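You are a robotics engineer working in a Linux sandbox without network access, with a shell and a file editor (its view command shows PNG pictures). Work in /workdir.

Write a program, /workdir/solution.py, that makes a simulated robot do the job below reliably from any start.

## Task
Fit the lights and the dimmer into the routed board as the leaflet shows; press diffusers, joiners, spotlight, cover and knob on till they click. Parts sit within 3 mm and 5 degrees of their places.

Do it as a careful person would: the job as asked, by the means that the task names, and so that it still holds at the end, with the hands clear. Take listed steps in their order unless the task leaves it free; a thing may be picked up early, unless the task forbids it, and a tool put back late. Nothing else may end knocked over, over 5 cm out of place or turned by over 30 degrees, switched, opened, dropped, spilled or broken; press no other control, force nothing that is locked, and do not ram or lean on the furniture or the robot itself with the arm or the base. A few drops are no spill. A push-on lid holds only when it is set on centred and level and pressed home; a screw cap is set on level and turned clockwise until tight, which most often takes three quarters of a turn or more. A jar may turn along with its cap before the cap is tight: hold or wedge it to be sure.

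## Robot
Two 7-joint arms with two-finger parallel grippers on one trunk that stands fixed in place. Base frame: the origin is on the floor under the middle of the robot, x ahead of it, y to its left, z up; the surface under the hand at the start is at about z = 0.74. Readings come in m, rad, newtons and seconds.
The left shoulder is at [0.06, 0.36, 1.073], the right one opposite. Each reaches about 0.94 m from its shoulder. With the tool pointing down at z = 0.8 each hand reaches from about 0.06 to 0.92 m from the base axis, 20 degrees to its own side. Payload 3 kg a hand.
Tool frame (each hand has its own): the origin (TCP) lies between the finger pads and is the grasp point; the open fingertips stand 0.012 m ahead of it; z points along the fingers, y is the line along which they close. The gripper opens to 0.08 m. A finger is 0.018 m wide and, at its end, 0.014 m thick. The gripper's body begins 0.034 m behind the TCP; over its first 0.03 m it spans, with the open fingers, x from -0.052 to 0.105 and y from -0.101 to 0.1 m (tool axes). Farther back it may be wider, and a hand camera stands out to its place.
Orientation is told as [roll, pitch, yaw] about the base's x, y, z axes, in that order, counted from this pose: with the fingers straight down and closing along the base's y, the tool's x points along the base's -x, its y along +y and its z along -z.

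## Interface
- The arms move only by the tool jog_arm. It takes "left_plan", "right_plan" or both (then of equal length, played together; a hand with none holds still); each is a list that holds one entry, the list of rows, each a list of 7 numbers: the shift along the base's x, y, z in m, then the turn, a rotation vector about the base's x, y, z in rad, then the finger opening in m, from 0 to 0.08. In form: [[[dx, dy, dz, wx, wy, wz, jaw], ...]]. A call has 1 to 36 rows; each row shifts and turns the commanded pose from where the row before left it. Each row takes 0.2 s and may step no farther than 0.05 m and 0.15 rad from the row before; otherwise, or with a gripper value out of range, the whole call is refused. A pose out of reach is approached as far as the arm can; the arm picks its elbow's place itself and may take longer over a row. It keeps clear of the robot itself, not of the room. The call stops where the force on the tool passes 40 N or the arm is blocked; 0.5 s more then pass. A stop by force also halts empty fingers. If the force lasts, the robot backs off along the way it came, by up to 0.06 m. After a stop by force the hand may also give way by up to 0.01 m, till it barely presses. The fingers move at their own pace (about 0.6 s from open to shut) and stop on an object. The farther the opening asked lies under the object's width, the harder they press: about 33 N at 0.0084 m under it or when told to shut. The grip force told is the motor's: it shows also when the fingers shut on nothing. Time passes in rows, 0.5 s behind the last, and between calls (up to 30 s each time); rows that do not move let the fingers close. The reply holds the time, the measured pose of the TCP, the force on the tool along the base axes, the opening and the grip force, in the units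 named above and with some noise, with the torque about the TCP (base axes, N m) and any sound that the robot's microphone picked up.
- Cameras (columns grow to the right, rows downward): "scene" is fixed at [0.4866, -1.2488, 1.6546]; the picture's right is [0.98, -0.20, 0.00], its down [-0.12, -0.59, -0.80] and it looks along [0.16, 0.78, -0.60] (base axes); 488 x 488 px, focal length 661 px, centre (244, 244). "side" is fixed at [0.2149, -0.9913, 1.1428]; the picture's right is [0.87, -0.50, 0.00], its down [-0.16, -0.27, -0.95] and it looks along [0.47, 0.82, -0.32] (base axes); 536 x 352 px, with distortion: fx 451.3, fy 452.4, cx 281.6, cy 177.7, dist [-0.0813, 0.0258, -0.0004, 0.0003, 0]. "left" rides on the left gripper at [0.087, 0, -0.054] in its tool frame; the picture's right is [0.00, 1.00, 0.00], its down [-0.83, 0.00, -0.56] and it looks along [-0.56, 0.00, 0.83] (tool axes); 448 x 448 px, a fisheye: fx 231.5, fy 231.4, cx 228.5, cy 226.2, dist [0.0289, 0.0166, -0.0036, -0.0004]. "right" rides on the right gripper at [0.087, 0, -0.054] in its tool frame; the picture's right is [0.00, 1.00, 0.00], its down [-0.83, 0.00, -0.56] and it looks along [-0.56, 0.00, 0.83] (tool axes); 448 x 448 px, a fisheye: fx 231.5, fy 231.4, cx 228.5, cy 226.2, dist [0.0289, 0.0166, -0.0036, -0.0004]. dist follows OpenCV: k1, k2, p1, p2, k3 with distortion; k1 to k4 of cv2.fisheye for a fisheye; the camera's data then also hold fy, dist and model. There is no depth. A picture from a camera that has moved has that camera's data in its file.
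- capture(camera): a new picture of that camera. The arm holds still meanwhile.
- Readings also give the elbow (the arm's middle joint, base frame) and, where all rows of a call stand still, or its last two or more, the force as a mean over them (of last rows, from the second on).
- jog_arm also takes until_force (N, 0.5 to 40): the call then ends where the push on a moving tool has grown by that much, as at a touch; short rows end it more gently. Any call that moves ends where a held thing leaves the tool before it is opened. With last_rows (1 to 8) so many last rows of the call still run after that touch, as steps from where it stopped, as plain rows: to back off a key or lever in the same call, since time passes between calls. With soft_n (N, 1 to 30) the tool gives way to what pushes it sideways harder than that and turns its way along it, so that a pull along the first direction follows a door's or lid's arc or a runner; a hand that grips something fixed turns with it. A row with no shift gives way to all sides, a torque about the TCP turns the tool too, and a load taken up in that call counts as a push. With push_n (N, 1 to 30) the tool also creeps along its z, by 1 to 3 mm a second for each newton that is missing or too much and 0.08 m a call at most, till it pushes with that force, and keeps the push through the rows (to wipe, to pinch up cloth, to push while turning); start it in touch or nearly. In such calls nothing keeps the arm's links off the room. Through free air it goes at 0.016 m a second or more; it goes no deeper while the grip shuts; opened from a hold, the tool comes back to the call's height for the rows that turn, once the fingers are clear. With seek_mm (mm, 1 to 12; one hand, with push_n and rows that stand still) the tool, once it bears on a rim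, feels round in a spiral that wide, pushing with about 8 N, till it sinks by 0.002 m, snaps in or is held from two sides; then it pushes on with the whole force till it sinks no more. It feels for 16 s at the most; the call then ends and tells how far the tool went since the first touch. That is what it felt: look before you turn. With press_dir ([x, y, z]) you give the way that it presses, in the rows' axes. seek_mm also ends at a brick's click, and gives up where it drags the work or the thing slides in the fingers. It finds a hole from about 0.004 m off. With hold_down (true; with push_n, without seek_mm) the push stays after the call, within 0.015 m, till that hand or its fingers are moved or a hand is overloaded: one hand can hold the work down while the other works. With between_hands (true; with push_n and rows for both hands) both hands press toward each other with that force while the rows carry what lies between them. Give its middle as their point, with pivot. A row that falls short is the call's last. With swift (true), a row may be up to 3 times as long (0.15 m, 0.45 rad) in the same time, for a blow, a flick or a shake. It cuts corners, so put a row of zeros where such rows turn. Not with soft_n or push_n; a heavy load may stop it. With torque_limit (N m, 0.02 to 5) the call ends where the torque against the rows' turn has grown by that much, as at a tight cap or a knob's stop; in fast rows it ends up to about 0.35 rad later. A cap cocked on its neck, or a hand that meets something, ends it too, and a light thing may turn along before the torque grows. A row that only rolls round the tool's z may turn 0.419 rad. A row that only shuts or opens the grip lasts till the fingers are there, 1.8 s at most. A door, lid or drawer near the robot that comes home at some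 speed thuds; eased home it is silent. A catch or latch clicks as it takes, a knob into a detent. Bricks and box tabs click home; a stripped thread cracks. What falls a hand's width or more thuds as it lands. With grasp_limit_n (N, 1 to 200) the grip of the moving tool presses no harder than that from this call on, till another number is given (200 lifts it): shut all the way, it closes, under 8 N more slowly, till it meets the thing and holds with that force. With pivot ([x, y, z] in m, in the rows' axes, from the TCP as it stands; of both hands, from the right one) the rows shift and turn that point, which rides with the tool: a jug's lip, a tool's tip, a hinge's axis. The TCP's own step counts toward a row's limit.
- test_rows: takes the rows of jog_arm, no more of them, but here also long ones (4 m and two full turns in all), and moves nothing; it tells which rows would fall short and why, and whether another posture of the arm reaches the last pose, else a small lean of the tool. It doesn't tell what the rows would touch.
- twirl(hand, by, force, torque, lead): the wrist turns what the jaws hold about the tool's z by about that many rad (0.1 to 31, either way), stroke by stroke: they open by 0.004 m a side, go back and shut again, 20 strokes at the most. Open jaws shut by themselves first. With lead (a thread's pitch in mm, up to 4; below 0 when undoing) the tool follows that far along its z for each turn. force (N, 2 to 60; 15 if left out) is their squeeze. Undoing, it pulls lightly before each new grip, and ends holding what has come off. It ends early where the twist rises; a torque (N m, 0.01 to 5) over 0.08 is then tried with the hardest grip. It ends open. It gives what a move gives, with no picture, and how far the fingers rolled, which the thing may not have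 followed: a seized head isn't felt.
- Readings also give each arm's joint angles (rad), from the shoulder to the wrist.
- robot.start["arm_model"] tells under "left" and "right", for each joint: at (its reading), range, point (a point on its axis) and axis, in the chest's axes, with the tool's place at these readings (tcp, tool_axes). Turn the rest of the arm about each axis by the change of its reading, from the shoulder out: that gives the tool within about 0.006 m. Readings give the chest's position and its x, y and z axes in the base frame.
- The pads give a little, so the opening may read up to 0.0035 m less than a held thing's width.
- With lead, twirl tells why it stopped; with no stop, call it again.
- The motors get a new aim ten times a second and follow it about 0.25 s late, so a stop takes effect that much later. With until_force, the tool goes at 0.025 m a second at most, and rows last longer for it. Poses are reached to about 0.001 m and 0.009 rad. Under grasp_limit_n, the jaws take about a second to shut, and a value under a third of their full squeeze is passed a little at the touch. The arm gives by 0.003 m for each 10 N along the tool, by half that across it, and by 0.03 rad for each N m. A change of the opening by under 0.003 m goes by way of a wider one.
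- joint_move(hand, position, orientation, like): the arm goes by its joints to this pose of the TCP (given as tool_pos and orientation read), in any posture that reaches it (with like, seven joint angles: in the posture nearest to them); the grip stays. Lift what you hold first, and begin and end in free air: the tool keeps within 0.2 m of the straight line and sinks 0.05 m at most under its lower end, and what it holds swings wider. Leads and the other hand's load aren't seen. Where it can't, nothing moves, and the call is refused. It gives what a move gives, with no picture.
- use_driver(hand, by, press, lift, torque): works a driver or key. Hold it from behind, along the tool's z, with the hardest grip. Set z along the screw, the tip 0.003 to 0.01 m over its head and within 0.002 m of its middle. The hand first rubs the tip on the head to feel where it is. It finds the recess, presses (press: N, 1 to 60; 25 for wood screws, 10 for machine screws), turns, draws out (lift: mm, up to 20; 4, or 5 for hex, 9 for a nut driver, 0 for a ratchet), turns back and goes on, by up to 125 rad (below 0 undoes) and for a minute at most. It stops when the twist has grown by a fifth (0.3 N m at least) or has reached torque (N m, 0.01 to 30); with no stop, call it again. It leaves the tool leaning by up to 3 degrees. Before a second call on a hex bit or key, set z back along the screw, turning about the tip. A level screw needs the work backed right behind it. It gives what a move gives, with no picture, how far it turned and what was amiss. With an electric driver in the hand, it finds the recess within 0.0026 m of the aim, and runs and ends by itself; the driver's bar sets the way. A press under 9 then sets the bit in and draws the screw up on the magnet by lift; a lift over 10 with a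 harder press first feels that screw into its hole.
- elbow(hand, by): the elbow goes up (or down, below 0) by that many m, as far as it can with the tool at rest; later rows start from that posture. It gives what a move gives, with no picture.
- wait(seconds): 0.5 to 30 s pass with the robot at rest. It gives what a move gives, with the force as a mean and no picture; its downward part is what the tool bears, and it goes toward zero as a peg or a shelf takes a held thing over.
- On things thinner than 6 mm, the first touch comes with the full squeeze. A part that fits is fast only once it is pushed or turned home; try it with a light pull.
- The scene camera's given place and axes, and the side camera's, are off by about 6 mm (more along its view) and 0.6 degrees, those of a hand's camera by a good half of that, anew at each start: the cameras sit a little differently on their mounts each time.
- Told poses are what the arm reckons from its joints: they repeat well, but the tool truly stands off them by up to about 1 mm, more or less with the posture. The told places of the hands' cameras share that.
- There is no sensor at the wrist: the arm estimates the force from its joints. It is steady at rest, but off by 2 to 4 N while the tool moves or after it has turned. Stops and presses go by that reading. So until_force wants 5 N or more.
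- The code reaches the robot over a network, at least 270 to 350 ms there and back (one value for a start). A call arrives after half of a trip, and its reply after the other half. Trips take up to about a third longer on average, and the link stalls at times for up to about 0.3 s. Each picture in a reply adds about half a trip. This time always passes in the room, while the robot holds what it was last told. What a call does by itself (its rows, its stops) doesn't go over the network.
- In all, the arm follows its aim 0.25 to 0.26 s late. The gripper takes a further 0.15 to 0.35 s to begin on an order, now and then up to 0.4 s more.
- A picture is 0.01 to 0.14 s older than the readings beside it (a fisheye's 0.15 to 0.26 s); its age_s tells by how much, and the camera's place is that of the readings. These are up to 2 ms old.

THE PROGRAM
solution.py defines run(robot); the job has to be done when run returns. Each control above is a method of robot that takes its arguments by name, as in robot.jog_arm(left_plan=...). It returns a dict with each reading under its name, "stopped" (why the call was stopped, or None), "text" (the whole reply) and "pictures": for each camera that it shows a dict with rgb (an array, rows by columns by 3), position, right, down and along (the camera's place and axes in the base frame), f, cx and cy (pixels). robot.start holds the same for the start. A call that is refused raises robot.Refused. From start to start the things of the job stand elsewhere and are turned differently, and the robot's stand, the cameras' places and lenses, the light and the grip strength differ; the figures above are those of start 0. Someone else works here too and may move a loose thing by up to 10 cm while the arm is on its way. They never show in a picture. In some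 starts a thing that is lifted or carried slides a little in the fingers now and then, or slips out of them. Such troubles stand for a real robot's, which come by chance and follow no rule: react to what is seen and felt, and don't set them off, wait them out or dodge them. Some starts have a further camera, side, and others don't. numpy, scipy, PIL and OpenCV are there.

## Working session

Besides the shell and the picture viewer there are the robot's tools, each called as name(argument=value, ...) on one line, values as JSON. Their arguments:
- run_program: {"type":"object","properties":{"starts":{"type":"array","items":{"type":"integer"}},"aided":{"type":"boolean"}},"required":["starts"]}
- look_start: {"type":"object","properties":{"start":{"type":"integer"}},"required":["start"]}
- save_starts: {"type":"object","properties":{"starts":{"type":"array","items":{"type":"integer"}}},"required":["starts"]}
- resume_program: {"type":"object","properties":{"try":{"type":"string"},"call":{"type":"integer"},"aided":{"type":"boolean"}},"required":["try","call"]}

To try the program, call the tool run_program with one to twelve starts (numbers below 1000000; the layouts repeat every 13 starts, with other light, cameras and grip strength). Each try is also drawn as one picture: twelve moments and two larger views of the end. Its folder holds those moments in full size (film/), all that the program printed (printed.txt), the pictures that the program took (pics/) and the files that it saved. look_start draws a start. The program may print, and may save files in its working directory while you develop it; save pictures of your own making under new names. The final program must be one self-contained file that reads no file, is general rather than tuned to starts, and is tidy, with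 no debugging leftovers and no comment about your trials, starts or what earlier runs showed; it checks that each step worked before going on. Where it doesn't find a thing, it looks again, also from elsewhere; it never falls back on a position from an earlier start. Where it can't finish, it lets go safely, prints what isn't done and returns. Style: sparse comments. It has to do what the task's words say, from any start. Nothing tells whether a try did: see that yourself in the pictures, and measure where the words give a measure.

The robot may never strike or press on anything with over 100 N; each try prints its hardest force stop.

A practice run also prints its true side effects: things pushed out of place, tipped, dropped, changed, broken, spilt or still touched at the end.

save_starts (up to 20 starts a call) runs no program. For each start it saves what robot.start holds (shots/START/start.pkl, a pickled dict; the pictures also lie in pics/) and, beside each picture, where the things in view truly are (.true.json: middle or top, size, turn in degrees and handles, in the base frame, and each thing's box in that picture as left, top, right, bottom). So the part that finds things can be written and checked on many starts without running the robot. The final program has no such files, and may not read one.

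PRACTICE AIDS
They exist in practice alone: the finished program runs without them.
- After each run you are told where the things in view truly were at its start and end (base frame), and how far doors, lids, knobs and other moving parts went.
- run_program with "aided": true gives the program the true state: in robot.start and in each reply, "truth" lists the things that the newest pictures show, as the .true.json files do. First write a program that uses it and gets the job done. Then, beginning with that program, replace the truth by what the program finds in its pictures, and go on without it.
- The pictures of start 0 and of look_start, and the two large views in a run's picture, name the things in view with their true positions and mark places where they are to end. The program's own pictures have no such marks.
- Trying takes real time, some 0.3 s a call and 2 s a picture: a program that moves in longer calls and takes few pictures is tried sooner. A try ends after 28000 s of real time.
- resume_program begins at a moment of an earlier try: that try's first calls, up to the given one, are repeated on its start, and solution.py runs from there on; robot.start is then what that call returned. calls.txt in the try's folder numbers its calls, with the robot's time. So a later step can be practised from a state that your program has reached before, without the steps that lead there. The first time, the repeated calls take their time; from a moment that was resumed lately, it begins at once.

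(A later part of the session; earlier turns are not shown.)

```bash
cd /workdir; cat src/f_job.py
```

```text
# ---------------------------------------------------------------- the job

# x, distance to the arm's side of the board, z, heading (left arm) and lean
SURVEY = [(0.68, 0.33, 0.94, 180, 0), (0.73, 0.04, 0.92, 180, 0), (0.73, 0.06, 0.88, 90, 5),
          (0.72, 0.03, 0.90, 0, 20), (0.66, 0.28, 0.92, 0, 15), (0.80, 0.33, 0.92, 0, 25)]
OVERVIEW = Grid((0.45, -0.75), (1.1, 0.65), 0.002)
HOVER = 0.04


class Job:
    def __init__(self, robot):
        self.robot = robot
        self.arms = [Arm(robot, "left"), Arm(robot, "right")]
        self.scene = Scene([arm.reach for arm in self.arms])
        self.open = np.ones(OVERVIEW.size, np.float32)
        self.board_home = None

    # moving about

    def fly(self, arm, goal, jaw=None, part=None, hold=None):
        """Takes the hand, and the part that it holds, over everything to the goal."""
        load = apply(hold, part.shape.skin) if part else None
        terrain = self.scene.terrain([part])
        return arm.arrive(route(arm.reach, arm.aim, arm.joints[6], goal, terrain, max(arm.gap, jaw or 0), load), jaw)

    def park(self, arm):
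        if not self.fly(arm, arm.parking):
            arm.unwind()
        arm.parked = True

    def travel(self, arm, goal, jaw=None, part=None, hold=None):
        """Flies to the goal with the other arm out of the way; if stopped, once more from higher up."""
        for other in self.arms:
            if other is not arm and not other.parked:
                self.park(other)
        if self.fly(arm, goal, jaw, part, hold):
            return True
        arm.arrive([arm.raised(0.06)])
        if not part:
            self.park(arm)
            arm.unwind()
        return self.fly(arm, goal, jaw, part, hold)

    # looking

    def survey(self, views):
        """Finds the board, calibrates both hand cameras on it and maps the table."""
        scene, board = self.scene, find_board(views) if views else None
        for arm, y in zip(self.arms * 2, (0.02, -0.05, 0.2, -0.25)):
            if board is None:
                self.travel(arm, tool_at((0.72, y, 0.94), np.pi, 0))
                board = find_board([arm.look()])
        if board is None:
            return False
        views = []
        for arm in self.arms:
            own = []
            for x, aside, z, heading, lean in SURVEY:
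                self.travel(arm, tool_at((x, board[1, 3] + aside * arm.side, z), heading * DEG * arm.side, lean * DEG))
                own.append(arm.look())
            board = calibrate(arm.mount, own, board)
            if board is None:
                return False
            views += own
        scene.board = levelled(board, TABLE)
        self.map_table(views)
        return True

    def map_table(self, views):
        scene, board = self.scene, self.scene.board
        maps, cells = colour_maps(views, OVERVIEW, board), OVERVIEW.index(MAP.points())
        red = cv2.morphologyEx((maps["red"] > 0.5).astype(np.uint8), cv2.MORPH_OPEN, disc(0.012, OVERVIEW))
        rig = np.maximum.accumulate(red[:, ::-1], 1)[:, ::-1] * (OVERVIEW.points()[..., 1] < board[1, 3] - 0.3)
        scene.fixed[cv2.dilate(rig.astype(np.uint8), disc(0.008, OVERVIEW))[cells] > 0] = TABLE + 0.13
        leaflet = find_leaflet(maps, OVERVIEW, board)
        scene.add_leaflet(flat(board[0, 3] + 0.16, board[1, 3], TABLE) if leaflet is None else leaflet)
        table = table_top(maps, OVERVIEW, board)
        scene.table = table[cells]
        self.open = cv2.dilate(table.astype(np.uint8), disc(0.02, OVERVIEW))
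        self.open *= (scene.fixed < TABLE + 0.001)[MAP.index(OVERVIEW.points())]
        maps["open"] *= self.open * ~OVERVIEW.footprint(apply(board, BOARD.hull), 0.004)
        find_parts(scene.parts, views, maps, OVERVIEW, board)

    def confirm(self, part, view, noise=0.0):
        """Corrects a loose part's place if it is off by more than the noise, or forgets it if it isn't there."""
        views = [view.without(self.scene.bodies([part]))]
        fit = fit_shape(part.shape, part.pose, views, standing(part.shape, 3), np.eye(4))
        quality = min(fit.support * likeness(part, fit.pose, views), 1.2 * fit.ends)
        log_fit("confirm", part, fit, quality)  # DEV
        if fit.seen > 0.6 and quality < (0.3 if part.shape.round else 0.42) * 0.7 ** part.doubts:
            part.doubts += 1
            part.forget()
        elif (fit.seen > 0.6 or quality > 0.55) and abs(apply(fit.pose, part.shape.hull) - part.hull).max() > noise:
            spin = rotvec(fit.pose[:3, :3] @ part.pose[:3, :3].T)[2]
            part.pose = frame(np.r_[fit.pose[:2, 3], part.pose[2, 3]], turn(spin * UP) @ part.pose[:3, :3])

    def confirm_around(self, body, view, without=()):
        """Confirms the loose parts near a body that the view shows from above; False if one of them is gone."""
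        near = [part for part in self.scene.known(without) if not part.seated and distance(part.hull, body) < 0.1
                and unit(view.camera[:3, 3] - part.centre)[2] > 0.55]
        for part in near:
            self.confirm(part, view, 0.003)
        return all(part.pose is not None for part in near)

    def undisturbed(self, body, move):
        """Whether the parts round the place that a move is to fill are still where they were."""
        there = apply(move.end @ inv(move.start), body)
        return self.confirm_around(there, self.look_at(there.mean(0), 0.26, arms=[self.arms[move.arm]]), [move.part])

    def vantage(self, point, away, side, arms):
        """The easiest arm and tool pose from which a hand camera sees the point from about that side."""
        heading, lean, angle = corners(np.arange(0, 360, 15), np.arange(-20, 41, 10), (19, 32, 45)).T * DEG
        tools = tool_at(point, heading, lean)
        sight = tools[:, :3, 2] * np.cos(angle)[:, None] - tools[:, :3, 0] * np.sin(angle)[:, None]
        tools[:, :3, 3] -= sight * away + tools[:, :3, :3] @ arms[0].mount.told[:3, 3]
        blocked = sink(tools, np.r_[BODY, finger_points(0.08)], self.scene.terrain().wide) > -0.012
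        strain = np.array([arm.reach.strain(tools) for arm in arms])
        effort = np.array([0.5 * arm.parked + 0.1 * abs(arm.reach.posture(tools)[2] - arm.joints[6]) for arm in arms])
        costs = 3 * strain ** 4 + 10 * (strain > 1) + effort + 20 * sight @ unit(side) + 100 * blocked + 2 * angle
        arm, best = np.unravel_index(costs.argmin(), costs.shape)
        return arms[arm], tools[best]

    def look_at(self, point, away=0.22, side=UP, arms=None):
        arm, tool = self.vantage(point, away, side, arms or self.arms)
        self.travel(arm, tool, 0.08)
        return arm.look()

    def masked(self, part, views):
        """The views with the known parts blanked that could be taken for this one, unless it may lie on them."""
        alike = [other for other in self.scene.known() if {*other.colours} & {*part.colours}]
        if part.base in alike and part.base.seated and likeness(part.base, part.base.pose, views) < 0.8:
            alike.remove(part.base)
        return [view.without([other.hull for other in alike]) for view in views]

    def identify(self, part, place, views):
        """The lost part, this one or one like it, that the views show at a place, and its fit."""
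        scene, views = self.scene, self.masked(part, views)
        lost = [other for other in scene.parts if other.pose is None]
        ground = scene.terrain(lost).height[MAP.footprint(apply(place, part.shape.hull), 0.005)]
        heights, counts = np.unique(ground.round(3), return_counts=True)
        seat = (scene.board @ part.seat)[:3, 3]
        levels = [*heights[np.argsort(-counts)[:3]]] + [seat[2]] * int(norm(seat[:2] - place[:2, 3]) < 0.02)
        fits = {other: lying(other.shape, place, views, levels) for other in lost
                if other is part or other.colours == part.colours and other.shape is not part.shape}
        found = max(fits, key=lambda other: fits[other].evidence)
        log_lying(found, fits[found], place, views, levels)  # DEV
        return found if fits[found].evidence > 0 and right_hue(found, fits[found].pose, views) else None, fits[found]

    def inspect(self, part, place, arm):
        """Looks at a place from all sides, and gives a pose to the lost part that lies there."""
        end, slope = (0.4 * part.shape.length, 0.8) if part.shape.slim else (0, 1.4)
        views = [self.look_at(apply(place, [end * x, 0, 0]), 0.15, place[:3, :3] @ [x, y, slope], [arm])
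                 for x, y in ((0, 1), (1, 0), (0, -1), (-1, 0))]
        found, fit = self.identify(part, place, views)
        if found and fit.support > 0.4:
            found.pose = fit.pose

    def leads(self, part, view, untried):
        """The places in a view where the lost part may lie, the likeliest first."""
        board, leads = self.scene.board, []
        maps = colour_maps(self.masked(part, [view]), OVERVIEW, board)
        maps["open"] *= untried * (maps["seen"] > 0.1)
        for _, x, y, yaw in blobs(part, maps, OVERVIEW):
            found, fit = self.identify(part, flat(x, y, rest_height(board, (x, y, 0)) + 0.01, yaw), [view])
            if found:
                place = flat(*apply(fit.pose, found.shape.middle), yaw_of(fit.pose) if part.shape.slim else yaw)
                leads.append((fit.evidence * fit.support, place))
        return [place for _, place in sorted(leads, key=lambda lead: -lead[0])]

    def search(self, part):
        """Looks for a part, first where it was last, then all over the table."""
        scene = self.scene
        untried = self.open * scene.table[MAP.index(OVERVIEW.points())]
        points = corners((0.64, 0.82), scene.board[1, 3] + np.array([-0.42, -0.26, 0, 0.22, 0.36]), (TABLE,))
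        last = points[8 if part.shape.slim else 1] if part.last is None else part.last
        for point in [last, *sorted(points + RANDOM.normal(0, 0.015, points.shape), key=lambda point: norm(point - last))]:
            view = self.look_at(np.r_[point[:2], TABLE], side=RANDOM.normal(UP, 0.15 * part.searches))
            self.confirm_around(grown(point[None], 0.03), view)
            for place in self.leads(part, view, untried)[:2]:
                self.inspect(part, place, next(arm for arm in self.arms if arm.mount is view.mount))
                if part.pose is not None:
                    return
                untried[OVERVIEW.footprint(apply(place, part.shape.hull))] = 0
        part.searches += 1

    def find_lost(self):
        if any(part.pose is None and not part.searches for part in self.scene.parts):
            self.check_board()
        for _, part in itertools.product(range(SEARCHES + 1), self.scene.parts):
            if part.pose is None and part.searches < SEARCHES:
                self.search(part)

    def board_in(self, view):
        """The board as this view shows it, with the small errors of the arm's reckoning in it."""
        scene = self.scene
        for doubt, search in ((1.5, (6,)), (6, (24, 10, 4))):
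            fit = fit_shape(BOARD, scene.board, [view.without(scene.bodies())],
                            (doubt, doubt, 0.6, 0.25, 0.25, 0.4 * doubt), search=search)
            log_fit("board", None, fit, fit.support)  # DEV
            if fit.support > 0.55:
                scene.move_board(levelled(fit.pose, TABLE))
                return fit.pose
        return None

    def follow_board(self, view):
        """Finds the board again, also if it has been shifted far."""
        scene, before = self.scene, self.scene.board
        if self.board_in(view) is not None:
            return True
        for guess in guess_board([view]):
            scene.move_board(guess)
            if norm(guess[:2, 3] - before[:2, 3]) < 0.15 and self.board_in(view) is not None:
                return True
            scene.move_board(before)
        return False

    def check_board(self):
        return any(self.follow_board(self.look_at(self.scene.board[:3, 3], away, (0, aside, 1)))
                   for away, aside in ((0.26, 0), (0.3, 0.3), (0.3, -0.3)))

    # picking up and putting down

    def approach(self, arm, move):
        """Goes over the part and has a close look; gives the move's start pose for where the part truly is."""
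        part, before = move.part, move.part.pose
        if not self.travel(arm, shifted(move.start, UP * HOVER), move.width + 0.02):
            return None
        view = arm.look()
        self.confirm_around(part.hull, view, [part])
        self.confirm(part, view)
        if part.pose is None or norm(part.pose[:3, 3] - before[:3, 3]) > 0.008:
            return None
        return part.pose @ inv(before) @ move.start

    def pick(self, arm, move):
        """Grips the part and gives its pose in the tool frame."""
        part, tool = move.part, self.approach(arm, move)
        room = -1 if tool is None else self.scene.terrain([part]).room(tool[None], move.width)[0]
        if room < ROOMS[1]:
            return None
        opening = min(move.width + 2 * max(room - 0.0015, 0.0015), 0.08)
        hold, doubt = inv(tool) @ part.pose, 1 if upright(part.pose) else 3
        part.forget()
        arm.follow([shifted(tool, UP * 0.025), tool], opening, speed=0.025, until_force=10)
        if arm.near(tool, 0.003, 3 * DEG) and arm.close_on(move.width):
            part.pushed = False
            return self.as_gripped(arm, part, inv(arm.tool) @ tool @ hold, doubt)
        self.release(arm, opening)
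        return None

    def as_gripped(self, arm, part, hold, doubt):
        """Measures a fresh hold, starting from the pose into which the pads have pushed the part."""
        view, hold = arm.look(), between_pads(part.shape, hold)
        spread = (doubt, 0.8, 0.4 * doubt, 0.4 * doubt, 0.6 * doubt ** 2, 0.5)
        fit = fit_shape(part.shape, view.tool @ hold, [view.without(self.scene.bodies([part]))], spread,
                        flat(0, 0, 0, heading_of(view.tool)), search=(6 * doubt, 4))
        log_fit("gripped", part, fit, fit.support)  # DEV
        return inv(view.tool) @ fit.pose if fit.support > 0.4 else hold

    def in_hand(self, part, hold, view):
        """The part's pose in the tool frame, if it is seen; between flat pads it can only slide and pitch."""
        axes, pose = flat(0, 0, 0, heading_of(view.tool)), view.tool @ hold
        same = fit_shape(part.shape, pose, [view], (0.6, 0.15, 0.4, 0.1, 0.5, 0.15), axes, (3,))
        slid = fit_shape(part.shape, pose, [view], (4, 0.3, 4, 0.1, 6, 0.2), axes, (20, 8, 4))
        log_hand(part, view, hold, same, slid)  # DEV
        fit = slid if slid.support - same.support + 0.15 * (slid.ends - same.ends) > 0.05 else same
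        return inv(view.tool) @ fit.pose if fit.support > 0.42 else None

    def release(self, arm, gap):
        eased = arm.raised(-0.0003)
        arm.follow([eased] if eased[2, 3] > arm.aim[2, 3] + 0.001 else [], speed=0.04)
        arm.follow([arm.aim, shifted(arm.aim, UP * 0.015), shifted(arm.aim, UP * HOVER)], gap, speed=0.08)

    def set_down(self, arm, part, hold, place, gap):
< truncated lines 277-291 >
...a held part down upright; the other hand takes it over where one hand can't turn it that far."""
        rest = stance(part.shape, arm.tool, hold, arm.held)
        if rest is None:
            arm, hold = self.hand_over(arm, part, hold)
            rest = stance(part.shape, arm.tool, hold, arm.held)
        if rest is None:
            rest = part.shape.resting((waiting_pose(arm.tool) @ hold)[:3, :3])
        place, gap = self.scene.resting_place(part, arm.reach, rest, hold, arm.held, arm.tool[:3, 3])
        self.set_down(arm, part, hold, place, gap)
        part.forget()

    def hand_over(self, giver, part, hold):
        """Gives the arm that holds the part afterwards, and its hold."""
        cost, take = best_take(part, hold, giver.held)
        if not np.isfinite(cost):
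            return giver, hold
        taker, between = self.arms[giver.side > 0], hold @ take
        tools = meeting(self.scene.reaches, between if giver.side > 0 else inv(between))
        given, taken = tools[::giver.side]
        opening, width = part.shape.width + 0.008, giver.held
        ready = self.travel(giver, waiting_pose(given), None, part, hold) and giver.arrive([backed(given, 0.16), given])
        if ready:
            taken = giver.tool @ between
            ready = (self.fly(taker, waiting_pose(taken), opening) and taker.arrive([backed(taken, 0.16), backed(taken, 0.04)]))
            log_meeting(giver, taker, part, hold)  # DEV
            ready = ready and taker.arrive([taken], speed=0.025, until_force=10) and taker.close_on(part.shape.width)
        keeper, other = (taker, giver) if ready else (giver, taker)
        if not other.parked:
            other.open(width + 0.008 if ready else opening)
            other.arrive([backed(other.tool, 0.04)], speed=0.05)
            self.withdraw(other, 0.12)
            self.park(other)
        self.withdraw(keeper, 0.04)
        return keeper, self.as_gripped(taker, part, inv(take), 2) if ready else hold

    def withdraw(self, arm, by):
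        tool = backed(arm.tool, by)
        arm.arrive([tool, frame(tool[:3, 3], waiting_pose(tool)[:3, :3])])

    # fitting

    def line_up(self, arm, part, hold):
        """Brings the held part just over its seat; gives the hold and the tool pose at which it is home."""
        for _ in range(4):
            view = arm.look()
            seen = self.in_hand(part, hold, view)
            hold = hold if seen is None else seen
            board = self.board_in(view.without([apply(view.tool @ hold, solid.hull) for solid in part.shape.solids]))
            if seen is None or board is None:
                return hold, None
            home = aligned(part.shape, hold, arm.tool, board @ part.seat)
            if sink(shifted(home, UP * part.let_go), finger_points(arm.gap), self.scene.terrain([part]).height) > 0.001:
                return hold, None
            if arm.near(shifted(home, UP * (arm.tool - home)[2, 3]), 0.004, 2 * DEG):
                break
            arm.nudge(shifted(home, UP * (part.depth + 0.012)))
        for height in (0.008, 0.005, 0.002):
            if not arm.nudge(shifted(home, UP * (part.depth + height)), until_force=10):
                return hold, None
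            log_step("over", arm, home, arm.force[2])  # DEV
        return hold, home

    def sink_to(self, arm, part, goal, slack):
        """Bears down lightly toward the goal, and feels round if the tool stays above it."""
        free = arm.force[2]  # DEV
        arm.nudge(goal, speed=0.015, rest=2)
        for radius in (0.0012, 0.0022, None):
            log_step("sink %s" % radius, arm, goal, free)  # DEV
            if arm.tool[2, 3] - goal[2, 3] < slack or arm.clicked:
                return True
            if radius:
                arm.wiggle(radius, 0.3 * radius / part.shape.length * (not part.shape.round))
        return False

    def press(self, arm, home, free):
        """Presses harder step by step until it clicks."""
        for below in np.arange(0.002, 0.022, 0.003):
            if arm.clicked or arm.force[2] - free > 22 or not arm.follow([shifted(home, -UP * below)], speed=0.02, rest=2):
                break
            log_step("press", arm, home, free)  # DEV

    def insert(self, arm, part, hold, move):
        arrived = self.travel(arm, shifted(move.end, UP * (part.depth - part.let_go + 0.012)), None, part, hold)
        for _ in range(2 * arrived):
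            hold, home = self.line_up(arm, part, hold)
            if home is None:
                break
            free, arm.sounds = arm.force[2], ""
            if self.sink_to(arm, part, shifted(home, UP * (part.depth - 0.004)), 0.001):
                if part.clicks:
                    self.press(arm, home, free)
                else:
                    arm.follow([shifted(home, UP * part.let_go)], speed=0.015)
                self.release(arm, move.opening)
                return self.settle(arm, part)
            arm.follow([arm.raised(0.012)], speed=0.04)
        for _ in range(3):
            arm.arrive([arm.raised(HOVER)])
            if self.follow_board(arm.look().without([apply(arm.tool @ hold, part.shape.hull)])):
                break
        self.stand_up(arm, part, hold)
        self.check_seat(part)

    def settle(self, arm, part):
        """Makes sure of a part that has been let go at its seat."""
        part.pose = self.scene.board @ part.seat
        part.seated = arm.clicked or self.touch(arm, part)
        if not part.seated:
            part.forget()
            self.check_seat(part)
        elif not part.clicks:
            self.measure_seat(part, arm.look())

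    def check_seat(self, part):
        """After a miss: where the part is, and whether the one that it goes on is still in its place."""
        self.find_lost()
        if part.base and part.base.seated:
            fit = self.measure_seat(part.base, self.look_at(part.base.centre, 0.17))
            if fit.seen > 0.6 and fit.support < 0.3:
                part.base.forget()

    def touch(self, arm, part):
        """Feels with shut fingertips whether the part is down in its seat, and helps it home."""
        part.pushed = True
        heading, lean = heading_of(arm.tool), np.arccos(-arm.tool[2, 2].clip(-1, 1))
        tool = fingertips_on(apply(part.pose, UP * part.shape.hull[:, 2].max()), heading, lean)
        down = arm.follow([shifted(tool, UP * 0.025), shifted(tool, UP * 0.012)], 0, speed=0.025, rest=1, until_force=10)
        free = arm.force[2]
        if down:
            down = self.sink_to(arm, part, shifted(tool, -UP * 0.003), 0.0047) and arm.tool[2, 3] > tool[2, 3] - 0.0018
        if part.clicks and arm.tool[2, 3] - tool[2, 3] < 0.007:
            self.press(arm, tool, free)
            down = arm.clicked or abs(arm.tool[2, 3] - tool[2, 3]) < 0.001
        arm.follow([arm.raised(0.015), arm.raised(HOVER)], speed=0.06)
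        arm.open(0.06)
        return down

    def measure_seat(self, base, view):
        """Moves the seats of the parts that go on a fitted one to where it lies in its pocket."""
        board = self.board_in(view)
        if board is None:
            return Fit(base.pose)
        fit = fit_shape(base.shape, board @ base.seat, [view.without(self.scene.bodies([base]))],
                        (0.6, 0.6, 0.3, 0.1, 0.1, 0.6), search=(5,))
        log_seat(base, fit, board)  # DEV
        for part in self.scene.parts:
            if part.base is base and fit.support > 0.5:
                part.seat = levelled(inv(board) @ fit.pose, part.seat[2, 3])
        return fit

    def push(self, arm, move):
        arm.sounds = ""
        if self.travel(arm, shifted(move.start, UP * HOVER), 0.06) and self.follow_board(arm.look()):
            self.settle(arm, move.part)

    def drag(self, arm, move):
        part, tool = move.part, self.approach(arm, move)
        if tool is None:
            return
        arm.follow([shifted(tool, UP * 0.008)], move.end_gap, rest=4)
        free, shift = arm.force[2], (move.end - move.start)[:3, 3]
        for below in np.arange(0.003, 0.016, 0.002):
            arm.follow([shifted(tool, -UP * below)], speed=0.02, rest=2)
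            log_step("drag", arm, tool, free)  # DEV
            if arm.force[2] - free > 6:
                break
        start = arm.tool
        arm.follow([shifted(arm.aim, shift)], speed=0.025, rest=2)
        log_step("dragged", arm, shifted(tool, shift), free)  # DEV
        part.pose = shifted(part.pose, (arm.tool - start)[:3, 3] * [1, 1, 0])
        part.forget()
        arm.follow([arm.raised(HOVER)], speed=0.06)

    def carry(self, arm, move):
        part, start = move.part, move.part.pose
        if move.kind == "set down" and not self.undisturbed(part.hull, move):
            return
        try:
            hold = self.pick(arm, move)
            if hold is None:
                return
            if move.kind == "fit":
                self.insert(arm, part, hold, move)
            elif move.kind == "stand up":
                self.stand_up(arm, part, hold)
            elif self.set_down(arm, part, hold, move.end @ inv(move.start) @ start, move.opening):
                self.confirm(part, arm.look())
            else:
                part.forget()
        except Slipped as slip:
            arm = slip.args[0]
            log_lost(arm, part)  # DEV
            part.last, part.pose = arm.tool[:3, 3], None
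            for each in self.arms:
                if each.tool[2, 2] > -0.7:
                    self.withdraw(each, 0.12)
            arm.arrive([arm.raised(HOVER)])

    # the board

    def pull(self, arm, move):
        scene, before = self.scene, self.scene.board
        if not (self.undisturbed(apply(before, BOARD.hull), move)
                and self.travel(arm, shifted(move.start, UP * HOVER), move.width + 0.006)):
            return
        if not (self.follow_board(arm.look()) or self.check_board()) or scene.board_off(before) > 0.008:
            return
        tool = scene.board @ inv(before) @ move.start
        if arm.near(shifted(tool, UP * HOVER), 0.01, 5 * DEG) and arm.follow([shifted(tool, UP * 0.02), tool],
                                                                             speed=0.025, until_force=10):
            arm.open(0)
            print("rim gap", arm.gap, move.width)  # DEV
            if abs(arm.gap - move.width) < 0.008:
                start = arm.tool
                self.board_home = scene.board if self.board_home is None else self.board_home
                arm.follow([move.end], speed=0.05, rest=1)
                log_step("pulled", arm, move.end, 0)  # DEV
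                scene.move_board(levelled(arm.tool @ inv(start) @ scene.board, TABLE))
        self.release(arm, move.width + 0.005)
        if not self.follow_board(arm.look()):
            self.check_board()

    def bring_board(self):
        """Gets the board to where all its places are within reach."""
        scene = self.scene
        goal = scene.work_place()
        print("board", scene.board[:2, 3], "to", goal[:2, 3])  # DEV
        for _ in range(16):
            if abs(goal[1, 3] - scene.board[1, 3]) > 0.015 or abs(wrap(yaw_of(goal) - yaw_of(scene.board))) > 5 * DEG:
                goal = scene.work_place()
            if scene.board_off(goal) < 0.01 or not self.perform(scene.toward(goal)):
                return

    def push_board(self, goal):
        """Pushes the board away with both fingertips on its near edge."""
        scene = self.scene
        yaw = wrap(yaw_of(scene.board), np.pi / 2)
        ahead, shift = flat(0, 0, 0, yaw)[:3, 0], goal[:3, 3] - scene.board[:3, 3]
        edge = ((apply(scene.board, BOARD.hull) - scene.board[:3, 3]) @ ahead).min()
        tool = tool_at(scene.board[:3, 3] + ahead * (edge - 0.011) + UP * 0.02, yaw + np.pi, 0)
        arm = min(self.arms, key=lambda arm: arm.reach.strain(shifted(tool, shift)) + 0.01 * arm.parked)
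        behind = shifted(tool, -ahead * 0.008)
        if self.travel(arm, shifted(behind, UP * HOVER), 0.08) and arm.follow([behind], speed=0.025, until_force=10):
            start = arm.tool
            arm.follow([tool, shifted(tool, shift)], speed=0.04, until_force=20)
            log_step("pushed", arm, shifted(tool, shift), 0)  # DEV
            scene.move_board(shifted(scene.board, (arm.tool - start)[:3, 3] * [1, 1, 0] - ahead * 0.01))
            arm.follow([shifted(arm.aim, -ahead * 0.008)])
        arm.follow([arm.raised(HOVER + 0.02)])

    def return_board(self):
        scene, home = self.scene, self.board_home
        for _ in range(3):
            if home is None or not self.check_board() or home[0, 3] - scene.board[0, 3] < 0.015 or scene.in_the_way(home):
                return
            self.push_board(home)

    # the whole job

    def perform(self, move):
        """False if there is no such move."""
        if move.possible:
            log_move(self, move)  # DEV
            if move.part:
                move.part.moves += 1
            action = {"drag": self.drag, "push": self.push, "pull": self.pull}.get(move.kind, self.carry)
            action(self.arms[move.arm], move)
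            self.find_lost()
        return move.possible

    def fit(self, part):
        """Works on a part till it is seated. Where no move is left, it looks at the part and the board once more."""
        stuck = False
        for _ in range(24):
            if part.base and not part.base.seated and part.base.moves < 24:
                self.fit(part.base)
            if part.seated or part.pose is None or part.base and not part.base.seated:
                return
            if not self.perform(self.scene.next_move(part)):
                if stuck:
                    return
                stuck = True
                part.forget()
                self.find_lost()
                self.bring_board()

    def work(self):
        pictures = self.robot.start["pictures"]
        if self.survey([View(pictures[arm.name], arm.mount, arm.tool, arm.gap) for arm in self.arms]) or self.survey([]):
            log_survey(self)  # DEV
            self.find_lost()
            self.bring_board()
            for part in self.scene.parts:
                self.fit(part)
            self.return_board()

    def leave(self):
        """Puts down what is still held, clears the hands and tells what isn't done."""
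        for arm in self.arms:
            with contextlib.suppress(Slipped, self.robot.Refused):
                if arm.held:
                    arm.follow([arm.raised(TABLE + 0.012 - arm.tool[2, 3])], until_force=8)
                    self.release(arm, arm.held + 0.012)
                self.park(arm)
        undone = [part.name for part in self.scene.parts if not part.seated]
        print("not fitted: " + ", ".join(undone) if undone else "all parts fitted")


def run(robot):
    job = Job(robot)
    try:
        job.work()
    except Exception as error:
        print("stopped:", repr(error))
    job.leave()
```

```bash
cd /workdir; cat src/e_arm.py src/z_dev.py; cat lib.py; cat sheet.py; ls runs/023_start60 runs/023_start60/pics | head -40
```

```text
# ---------------------------------------------------------------- driving an arm

class Slipped(Exception):
    """What a hand held is gone."""


class Arm:
    FINGERS_DOWN = np.diag([-1, 1, -1])

    def __init__(self, robot, name):
        start = robot.start
        self.robot, self.name, self.side = robot, name, 1 if name == "left" else -1
        shoulder = np.array(start["arm_model"][name]["point"][0]) @ start["chest axes"] + start["chest position"]
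        self.reach = Reach(shoulder, self.side)
        self.parking = tool_at((0.5, 0.45 * self.side, 1.0), np.pi, 0)
        self.held, self.sounds = 0.0, ""
        self.read(start)
        self.aim, self.jaw, self.parked, self.easy_joints = self.tool, 0.08, False, list(self.joints)
        self.mount = Mount(inv(self.tool) @ camera_frame(start["pictures"][name]))

    def read(self, reply):
        rotation = Rotation.from_euler("xyz", reply[f"{self.name}_orientation"]).as_matrix() @ self.FINGERS_DOWN
        self.tool = frame(reply[f"{self.name}_tool_pos"], rotation)
        self.gap, self.force = reply[f"{self.name}_finger_gap"], np.array(reply[f"{self.name}_ft_force"])
        self.joints = reply[f"{self.name}_joint angles"]
        self.sounds += "".join(line for line in reply["text"].splitlines() if line.startswith("heard"))
        log_reply(self, reply)  # DEV
        if self.held and self.gap < max(self.held - 0.008, 0.003):
            self.held, self.aim = 0.0, self.tool
            raise Slipped(self)

    @property
    def clicked(self):
        return self.sounds.rfind("snap") > self.sounds.rfind("pop")

    def follow(self, poses, jaw=None, speed=0.15, rest=0, **options):
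        """Moves through the poses and then stands still for some rows; False if the call was stopped."""
        if jaw is not None:
            self.jaw, self.held = float(np.clip(jaw, 0, 0.08)), 0.0
        rows = []
        for before, after in zip([self.aim, *poses], poses):
            step = np.r_[after[:3, 3] - before[:3, 3], rotvec(after[:3, :3] @ before[:3, :3].T)]
            count = int(max(norm(step[:3]) / (speed * 0.2), norm(step[3:]) / 0.145)) + 1
            rows += [[*(step / count).tolist(), self.jaw]] * count
        rows += [[0.0] * 6 + [self.jaw]] * rest
        rows = sabotage(self, rows, speed)  # DEV
        self.parked = False
        for first in range(0, len(rows), 36):
            reply = self.robot.jog_arm(**{f"{self.name}_plan": [rows[first:first + 36]]}, **options)
            self.read(reply)
            if reply["stopped"]:
                self.aim = self.tool
                return False
        self.aim = poses[-1] if len(poses) else self.aim
        return True

    def arrive(self, poses, jaw=None, **options):
        """Like follow, but tells whether the tool truly got there, and goes on from where it is."""
        arrived = self.follow(poses, jaw, rest=1, **options) and self.near(poses[-1], 0.004, 3 * DEG)
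        if not arrived:
            print("fell short", self.name, rel(poses[-1], self.tool, np.eye(4)), self.joints)  # DEV
            self.read(self.robot.wait(seconds=0.5))
        self.aim = self.tool
        return arrived

    def near(self, pose, shift, angle):
        return norm(pose[:3, 3] - self.tool[:3, 3]) < shift and norm(rotvec(pose[:3, :3] @ self.tool[:3, :3].T)) < angle

    def unwind(self):
        """Goes by the joints to the parking pose, in an easy posture."""
        orientation = Rotation.from_matrix(self.parking[:3, :3] @ self.FINGERS_DOWN).as_euler("xyz")
        with contextlib.suppress(self.robot.Refused):
            self.read(self.robot.joint_move(hand=self.name, position=self.parking[:3, 3].tolist(),
                                            orientation=orientation.tolist(), like=self.easy_joints))
            self.aim = self.tool

    def open(self, gap):
        self.follow([], gap, rest=1)

    def close_on(self, width):
        """Shuts the fingers; True if they stop on something of about that width."""
        self.open(0)
        self.held = self.gap if max(width - 0.008, 0.005) < self.gap < width + 0.004 else 0.0
        return self.held > 0

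    def nudge(self, pose, **options):
        """Moves on from where the joints say the tool is, which makes up for the arm's small misses."""
        self.aim = self.tool
        return self.follow([pose], **{"speed": 0.03, "rest": 1} | options)

    def raised(self, height):
        """The aim, put that far over where the tool is."""
        return shifted(self.aim, UP * (self.tool[2, 3] + height - self.aim[2, 3]))

    def wiggle(self, radius, twist):
        """Circles round the aim, so that what bears on a rim finds its hole."""
        angles = np.arange(17) * np.pi / 6
        poses = [frame(self.aim[:3, 3] + radius * np.array([np.cos(a), np.sin(a), 0]),
                       turn(UP * twist * np.sin(2.25 * a)) @ self.aim[:3, :3]) for a in angles]
        self.follow([*poses, self.aim], rest=1)

    def look(self):
        reply = self.robot.capture(camera=self.name)
        view = View(reply["pictures"][self.name], self.mount, self.tool, self.gap)
        log_view(self, view, reply)  # DEV
        return view


import pickle, sys, traceback
np.set_printoptions(suppress=True, precision=2, linewidth=200)
LOG = dict(views=[], hand=[], t=0, truth=None, lost=[])
OUT = []
_print = print
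def print(*a, end="\n"): OUT.append(" ".join(map(str, a)) + end)
def P(*a): print("%6.1f" % LOG["t"], *a)
def log_reply(arm, reply):
    LOG["t"] = reply["time"]
    extra = [l[:160] for l in reply["text"].split("\n") if l and not l.startswith(("left", "right", "time", "chest", "stops so far"))]
    if reply["stopped"] or extra: P("   [%s] %s %s" % (arm.name, (reply["stopped"] or "")[:90], extra), arm.tool[:3, 3].round(3).tolist(), "F", arm.force)
def log_view(arm, view, reply):
    pic = dict(reply["pictures"][arm.name]); pic["rgb"] = cv2.imencode(".png", np.asarray(pic["rgb"], np.uint8))[1]
    LOG["truth"] = reply.get("truth")
    view.index = len(LOG["views"])
    LOG["views"].append(dict(pic=pic, tool=arm.tool, hand=arm.name, gap=arm.gap, told=arm.mount.told, true=arm.mount.true, truth=LOG["truth"], t=LOG["t"]))
def vs_truth(name, pose, shape=None):
    ts = [t for t in LOG["truth"] or [] if t["name"].endswith(name)]
    if not ts: return ""
    c = pose[:3, 3] if shape is None else apply(pose, shape.hull).mean(0) * 0 + apply(pose, UP * shape.hull[:, 2].max() / 2)
    t = min(ts, key=lambda t: norm(c[:2] - t["centre"][:2]))
    return "truth d %s tilt %s/%.0f" % (((c - t["centre"]) * 1e3).round(1), t["tilt"], tilt_of(pose) / DEG)
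def log_fit(tag, part, fit, q):
    name = part.name if part else "board"
    if tag == "confirm" and q > 0.6 and part.moves == 0: return
    P("  v%d %s %s q %.2f seen %.2f at %s yaw %.1f" % (len(LOG["views"]) - 1, tag, name, q, fit.seen, fit.pose[:3, 3].round(4).tolist(), yaw_of(fit.pose) / DEG), vs_truth(name, fit.pose, part.shape if part else BOARD))
def rel(a, b, axes):
    R = axes[:3, :3]
    return np.r_[(b[:3, 3] - a[:3, 3]) @ R * 1e3, rotvec(b[:3, :3] @ a[:3, :3].T) @ R / DEG].round(1)
def log_hand(part, view, hold, same, slid):
    axes = flat(0, 0, 0, heading_of(view.tool)); p = view.tool @ hold
    LOG["hand"].append((view.index, part.name, hold))
    P("  v%d hand same %.2f %s slid %.2f %s" % (view.index, same.support, rel(p, same.pose, axes), slid.support, rel(p, slid.pose, axes)), vs_truth(part.name, p, part.shape))
def log_step(tag, arm, aim, free):
    P("   ", tag, "off", rel(aim, arm.tool, flat(0, 0, 0, heading_of(aim))), "Fz %.1f" % (arm.force[2] - free), arm.force, "gap %.4f" % arm.gap)
def log_seat(part, fit, board):
    P("  seat", part.name, "q %.2f" % fit.support, rel(board @ part.seat, fit.pose, board @ part.seat), vs_truth(part.name, fit.pose, part.shape))
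def log_move(job, m):
    f = lambda t: "-" if t is None else "(%.3f %.3f h%.0f)" % (t[0, 3], t[1, 3], heading_of(t) / DEG); r = job.arms[m.arm].reach
    P("== %s %s %s c%.1f lean %.0f %s>%s strain %.2f %.2f" % (m.kind, m.part.name if m.part else "board", "LR"[m.arm], m.cost, np.arccos(-m.start[2, 2]) / DEG, f(m.start), f(m.end), r.strain(m.start), 0 if m.end is None else r.strain(m.end)))
def log_survey(job):
    print(); P("survey", [p.name for p in job.scene.parts if p.pose is None])
def log_lost(arm, part):
    P("LOST", part.name, "at", arm.tool[:3, 3].round(3).tolist(), "sabotage" if SAB.pop("done", 0) else "real")
    if LOG["truth"] is not None:
        arm.look(); P("   lies", [(t["centre"], t["tilt"]) for t in LOG["truth"] if t["name"].endswith(part.name)])
def log_lying(part, fit, place, views, levels):
    if len(views) == 1: return P("     blob", part.name, place[:2, 3].round(3).tolist(), "sup %.2f ev %.0f" % (fit.support, fit.evidence), fit.evidence > 0 and right_hue(part, fit.pose, views))
    LOG["lost"].append(dict(name=part.name, pose=fit.pose, place=place, views=[v.index for v in views], levels=levels, masks=[cv2.imencode(".png", v.open)[1] for v in views]))
    P("  v%d lying %s sup %.2f ev %.0f at %s levels %s" % (views[0].index, part.name, fit.support, fit.evidence, apply(fit.pose, part.shape.middle).round(3).tolist(), np.array(levels, float).round(3).tolist()), vs_truth(part.name, fit.pose, part.shape))
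def log_meeting(giver, taker, part, hold):
    P("meeting", giver.name, giver.joints, taker.joints)
    if SAB.get("pictures"):
        LOG["hand"].append((taker.look().index, part.name, inv(taker.tool) @ giver.tool @ hold))
SAB = {}
def sabotage(arm, rows, speed):
    if arm.held > 0 and speed > 0.1 and len(rows) > 6 and arm.tool[2, 2] < -0.7 and SAB.get("left", 0) > 0 and SAB["rng"].random() < SAB["chance"]:
        k = int(SAB["rng"].integers(2, min(len(rows), 33) - 2)); SAB["left"] -= 1; SAB["done"] = 1
        return rows[:k] + [r[:6] + [min(0.08, arm.held + 0.012)] for r in rows[k:k + 3]] + [[0.0] * 7] * 4
    return rows
def run(robot):
    job = Job(robot)
    try:
        if SAB: SAB["rng"] = np.random.default_rng(int(robot.start["left_tool_pos"][0] * 1e5 + robot.start["pictures"]["left"]["rgb"].sum()) + SAB.get("seed", 0))
        (EXPERIMENT or Job.work)(job); job.leave()
    except Exception:
        print(traceback.format_exc()); _print(traceback.format_exc()[-900:])
    finally:
        LOG["scene"] = [(p.name, p.pose, p.seated) for p in job.scene.parts], job.scene.board
        pickle.dump(LOG, open("log.pkl", "wb")); open("log.txt", "w").write("".join(OUT))
        _print("".join(l for l in "".join(OUT).splitlines(True) if any(k in l for k in ("LOST", "lies", "fitted", "fell short")))[-700:])
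EXPERIMENT = None
import glob,pickle,time,os
exec(''.join(open(f).read() for f in sorted(glob.glob(os.environ.get('SRC','/workdir/src')+'/*.py'))))
print=_print
np.set_printoptions(suppress=True,precision=2,linewidth=200)
from montage import montage
NOM=frame([0.087,0,-0.054],np.array([[0,1,0],[-0.8267,0,-0.5627],[-0.5627,0,0.8267]]).T); NOM[:3,:3]=turn(rotvec(NOM[:3,:3]))
def tpose(t): return flat(t['centre'][0],t['centre'][1],t['foot_top_z'][0],t['yaw']*DEG)
def alltruth(S):
    T={}
    for c in S:
        for t in c['truth'] or []: T.setdefault((t['name'],round(t['centre'][0],2),round(t['centre'][1],2)) if 'joiner' in t['name'] else t['name'],t)
    return list(T.values())
def shape_of(n):
    for k,l in LENGTHS.items():
        if n==k+' light bar': return light_bar(l)
        if n==k+' diffuser': return diffuser(l)
    return {'round joiner':JOINER,'round spotlight':SPOTLIGHT,'dimmer module':MODULE,'dimmer cover':COVER,'dimmer knob':KNOB,'routed board':BOARD}.get(n)
def overlay(v,shape,pose,k=3,size=None,bodies=()):
    rows=shape.edges(apply(inv(pose),v.camera[:3,3]),pose[2,:3]); p=v.project(apply(pose,rows[:,:3])); m=v.without(bodies).open
    im=v.rgb[:,:,::-1].copy(); im[m==0]*=0.8
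    im=cv2.resize(im.astype(np.uint8),None,fx=k,fy=k,interpolation=cv2.INTER_CUBIC)
    for q in p: cv2.circle(im,tuple(((q+.5)*k-.5).round().astype(int).tolist()),1,(0,0,255),-1)
    if size:
        c=((v.project(apply(pose,shape.middle))+.5)*k).clip(0,448*k)
        im=cv2.getRectSubPix(im,(size,size),(float(c[0]),float(c[1])))
    return im
def survey(s):
    S=pickle.load(open(glob.glob(f'/workdir/runs/00[89]_start{s}/shots.pkl')[0],'rb'))
    M={h:Mount(NOM) for h in('left','right')}
    V={h:[View(c,M[h],frame(c['tool'],c['R']),c['gap']) for c in S if c['hand']==h] for h in M}
    return S,M,V,alltruth(S)
def loadrun(r):
    L=pickle.load(open(glob.glob(f'/workdir/runs/{r}*/log.pkl')[0],'rb')); V=[]
    for d in L['views']:
        pic=dict(d['pic']); pic['rgb']=cv2.imdecode(pic['rgb'],1)
        m=Mount(d['told']); m.true=d['true']; m.slack=3
        v=View(pic,m,d['tool'] if 'tool' in d else camera_frame(pic)@inv(m.told),d['gap']); v.truth=d['truth']; v.hand=d['hand']; v.t=d['t']; V.append(v)
    return L,V
def truth(v,name,near=None):
    ts=[t for t in v.truth if t['name'].endswith(name)]
    return min(ts,key=lambda t:0 if near is None else norm(np.array(t['centre'][:2])-near[:2]))
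PARTS={p.name:p for p in make_parts()}
import sys,glob,json,cv2,re
from montage import montage
r,a,b=sys.argv[1],int(sys.argv[2]),int(sys.argv[3])
caps=[l.split() for l in open(f'runs/{r}/calls.txt') if 'capture' in l]
fs=[f for f in sorted(glob.glob(f'runs/{r}/pics/*.png')) if '/000_' not in f]
print(len(caps),len(fs),fs[:2]); ims=[]
for k in range(a,min(b,len(fs))):
    im=cv2.imread(fs[k])[:380]; j=json.load(open(fs[k][:-3]+'json'))
    cv2.putText(im,'%d c%s %ss %s'%(k,caps[k][0],caps[k][1],fs[k].split('_')[-1][0]),(5,372),0,.9,(0,255,255),2); ims.append(im)
montage(ims,'v/a.png',6,.6)
runs/023_start60:
calls.txt
film
film.png
pics
printed.txt
solution.py

runs/023_start60/pics:
000_left.json
000_left.png
000_right.json
000_right.png
000_scene.json
000_scene.png
000_side.json
000_side.png
004_left.json
004_left.png
006_left.json
006_left.png
009_left.json
009_left.png
012_left.json
012_left.png
014_left.json
014_left.png
017_left.json
017_left.png
021_right.json
021_right.png
024_right.json
024_right.png
026_right.json
026_right.png
029_right.json
029_right.png
032_right.json
032_right.png
034_right.json
```

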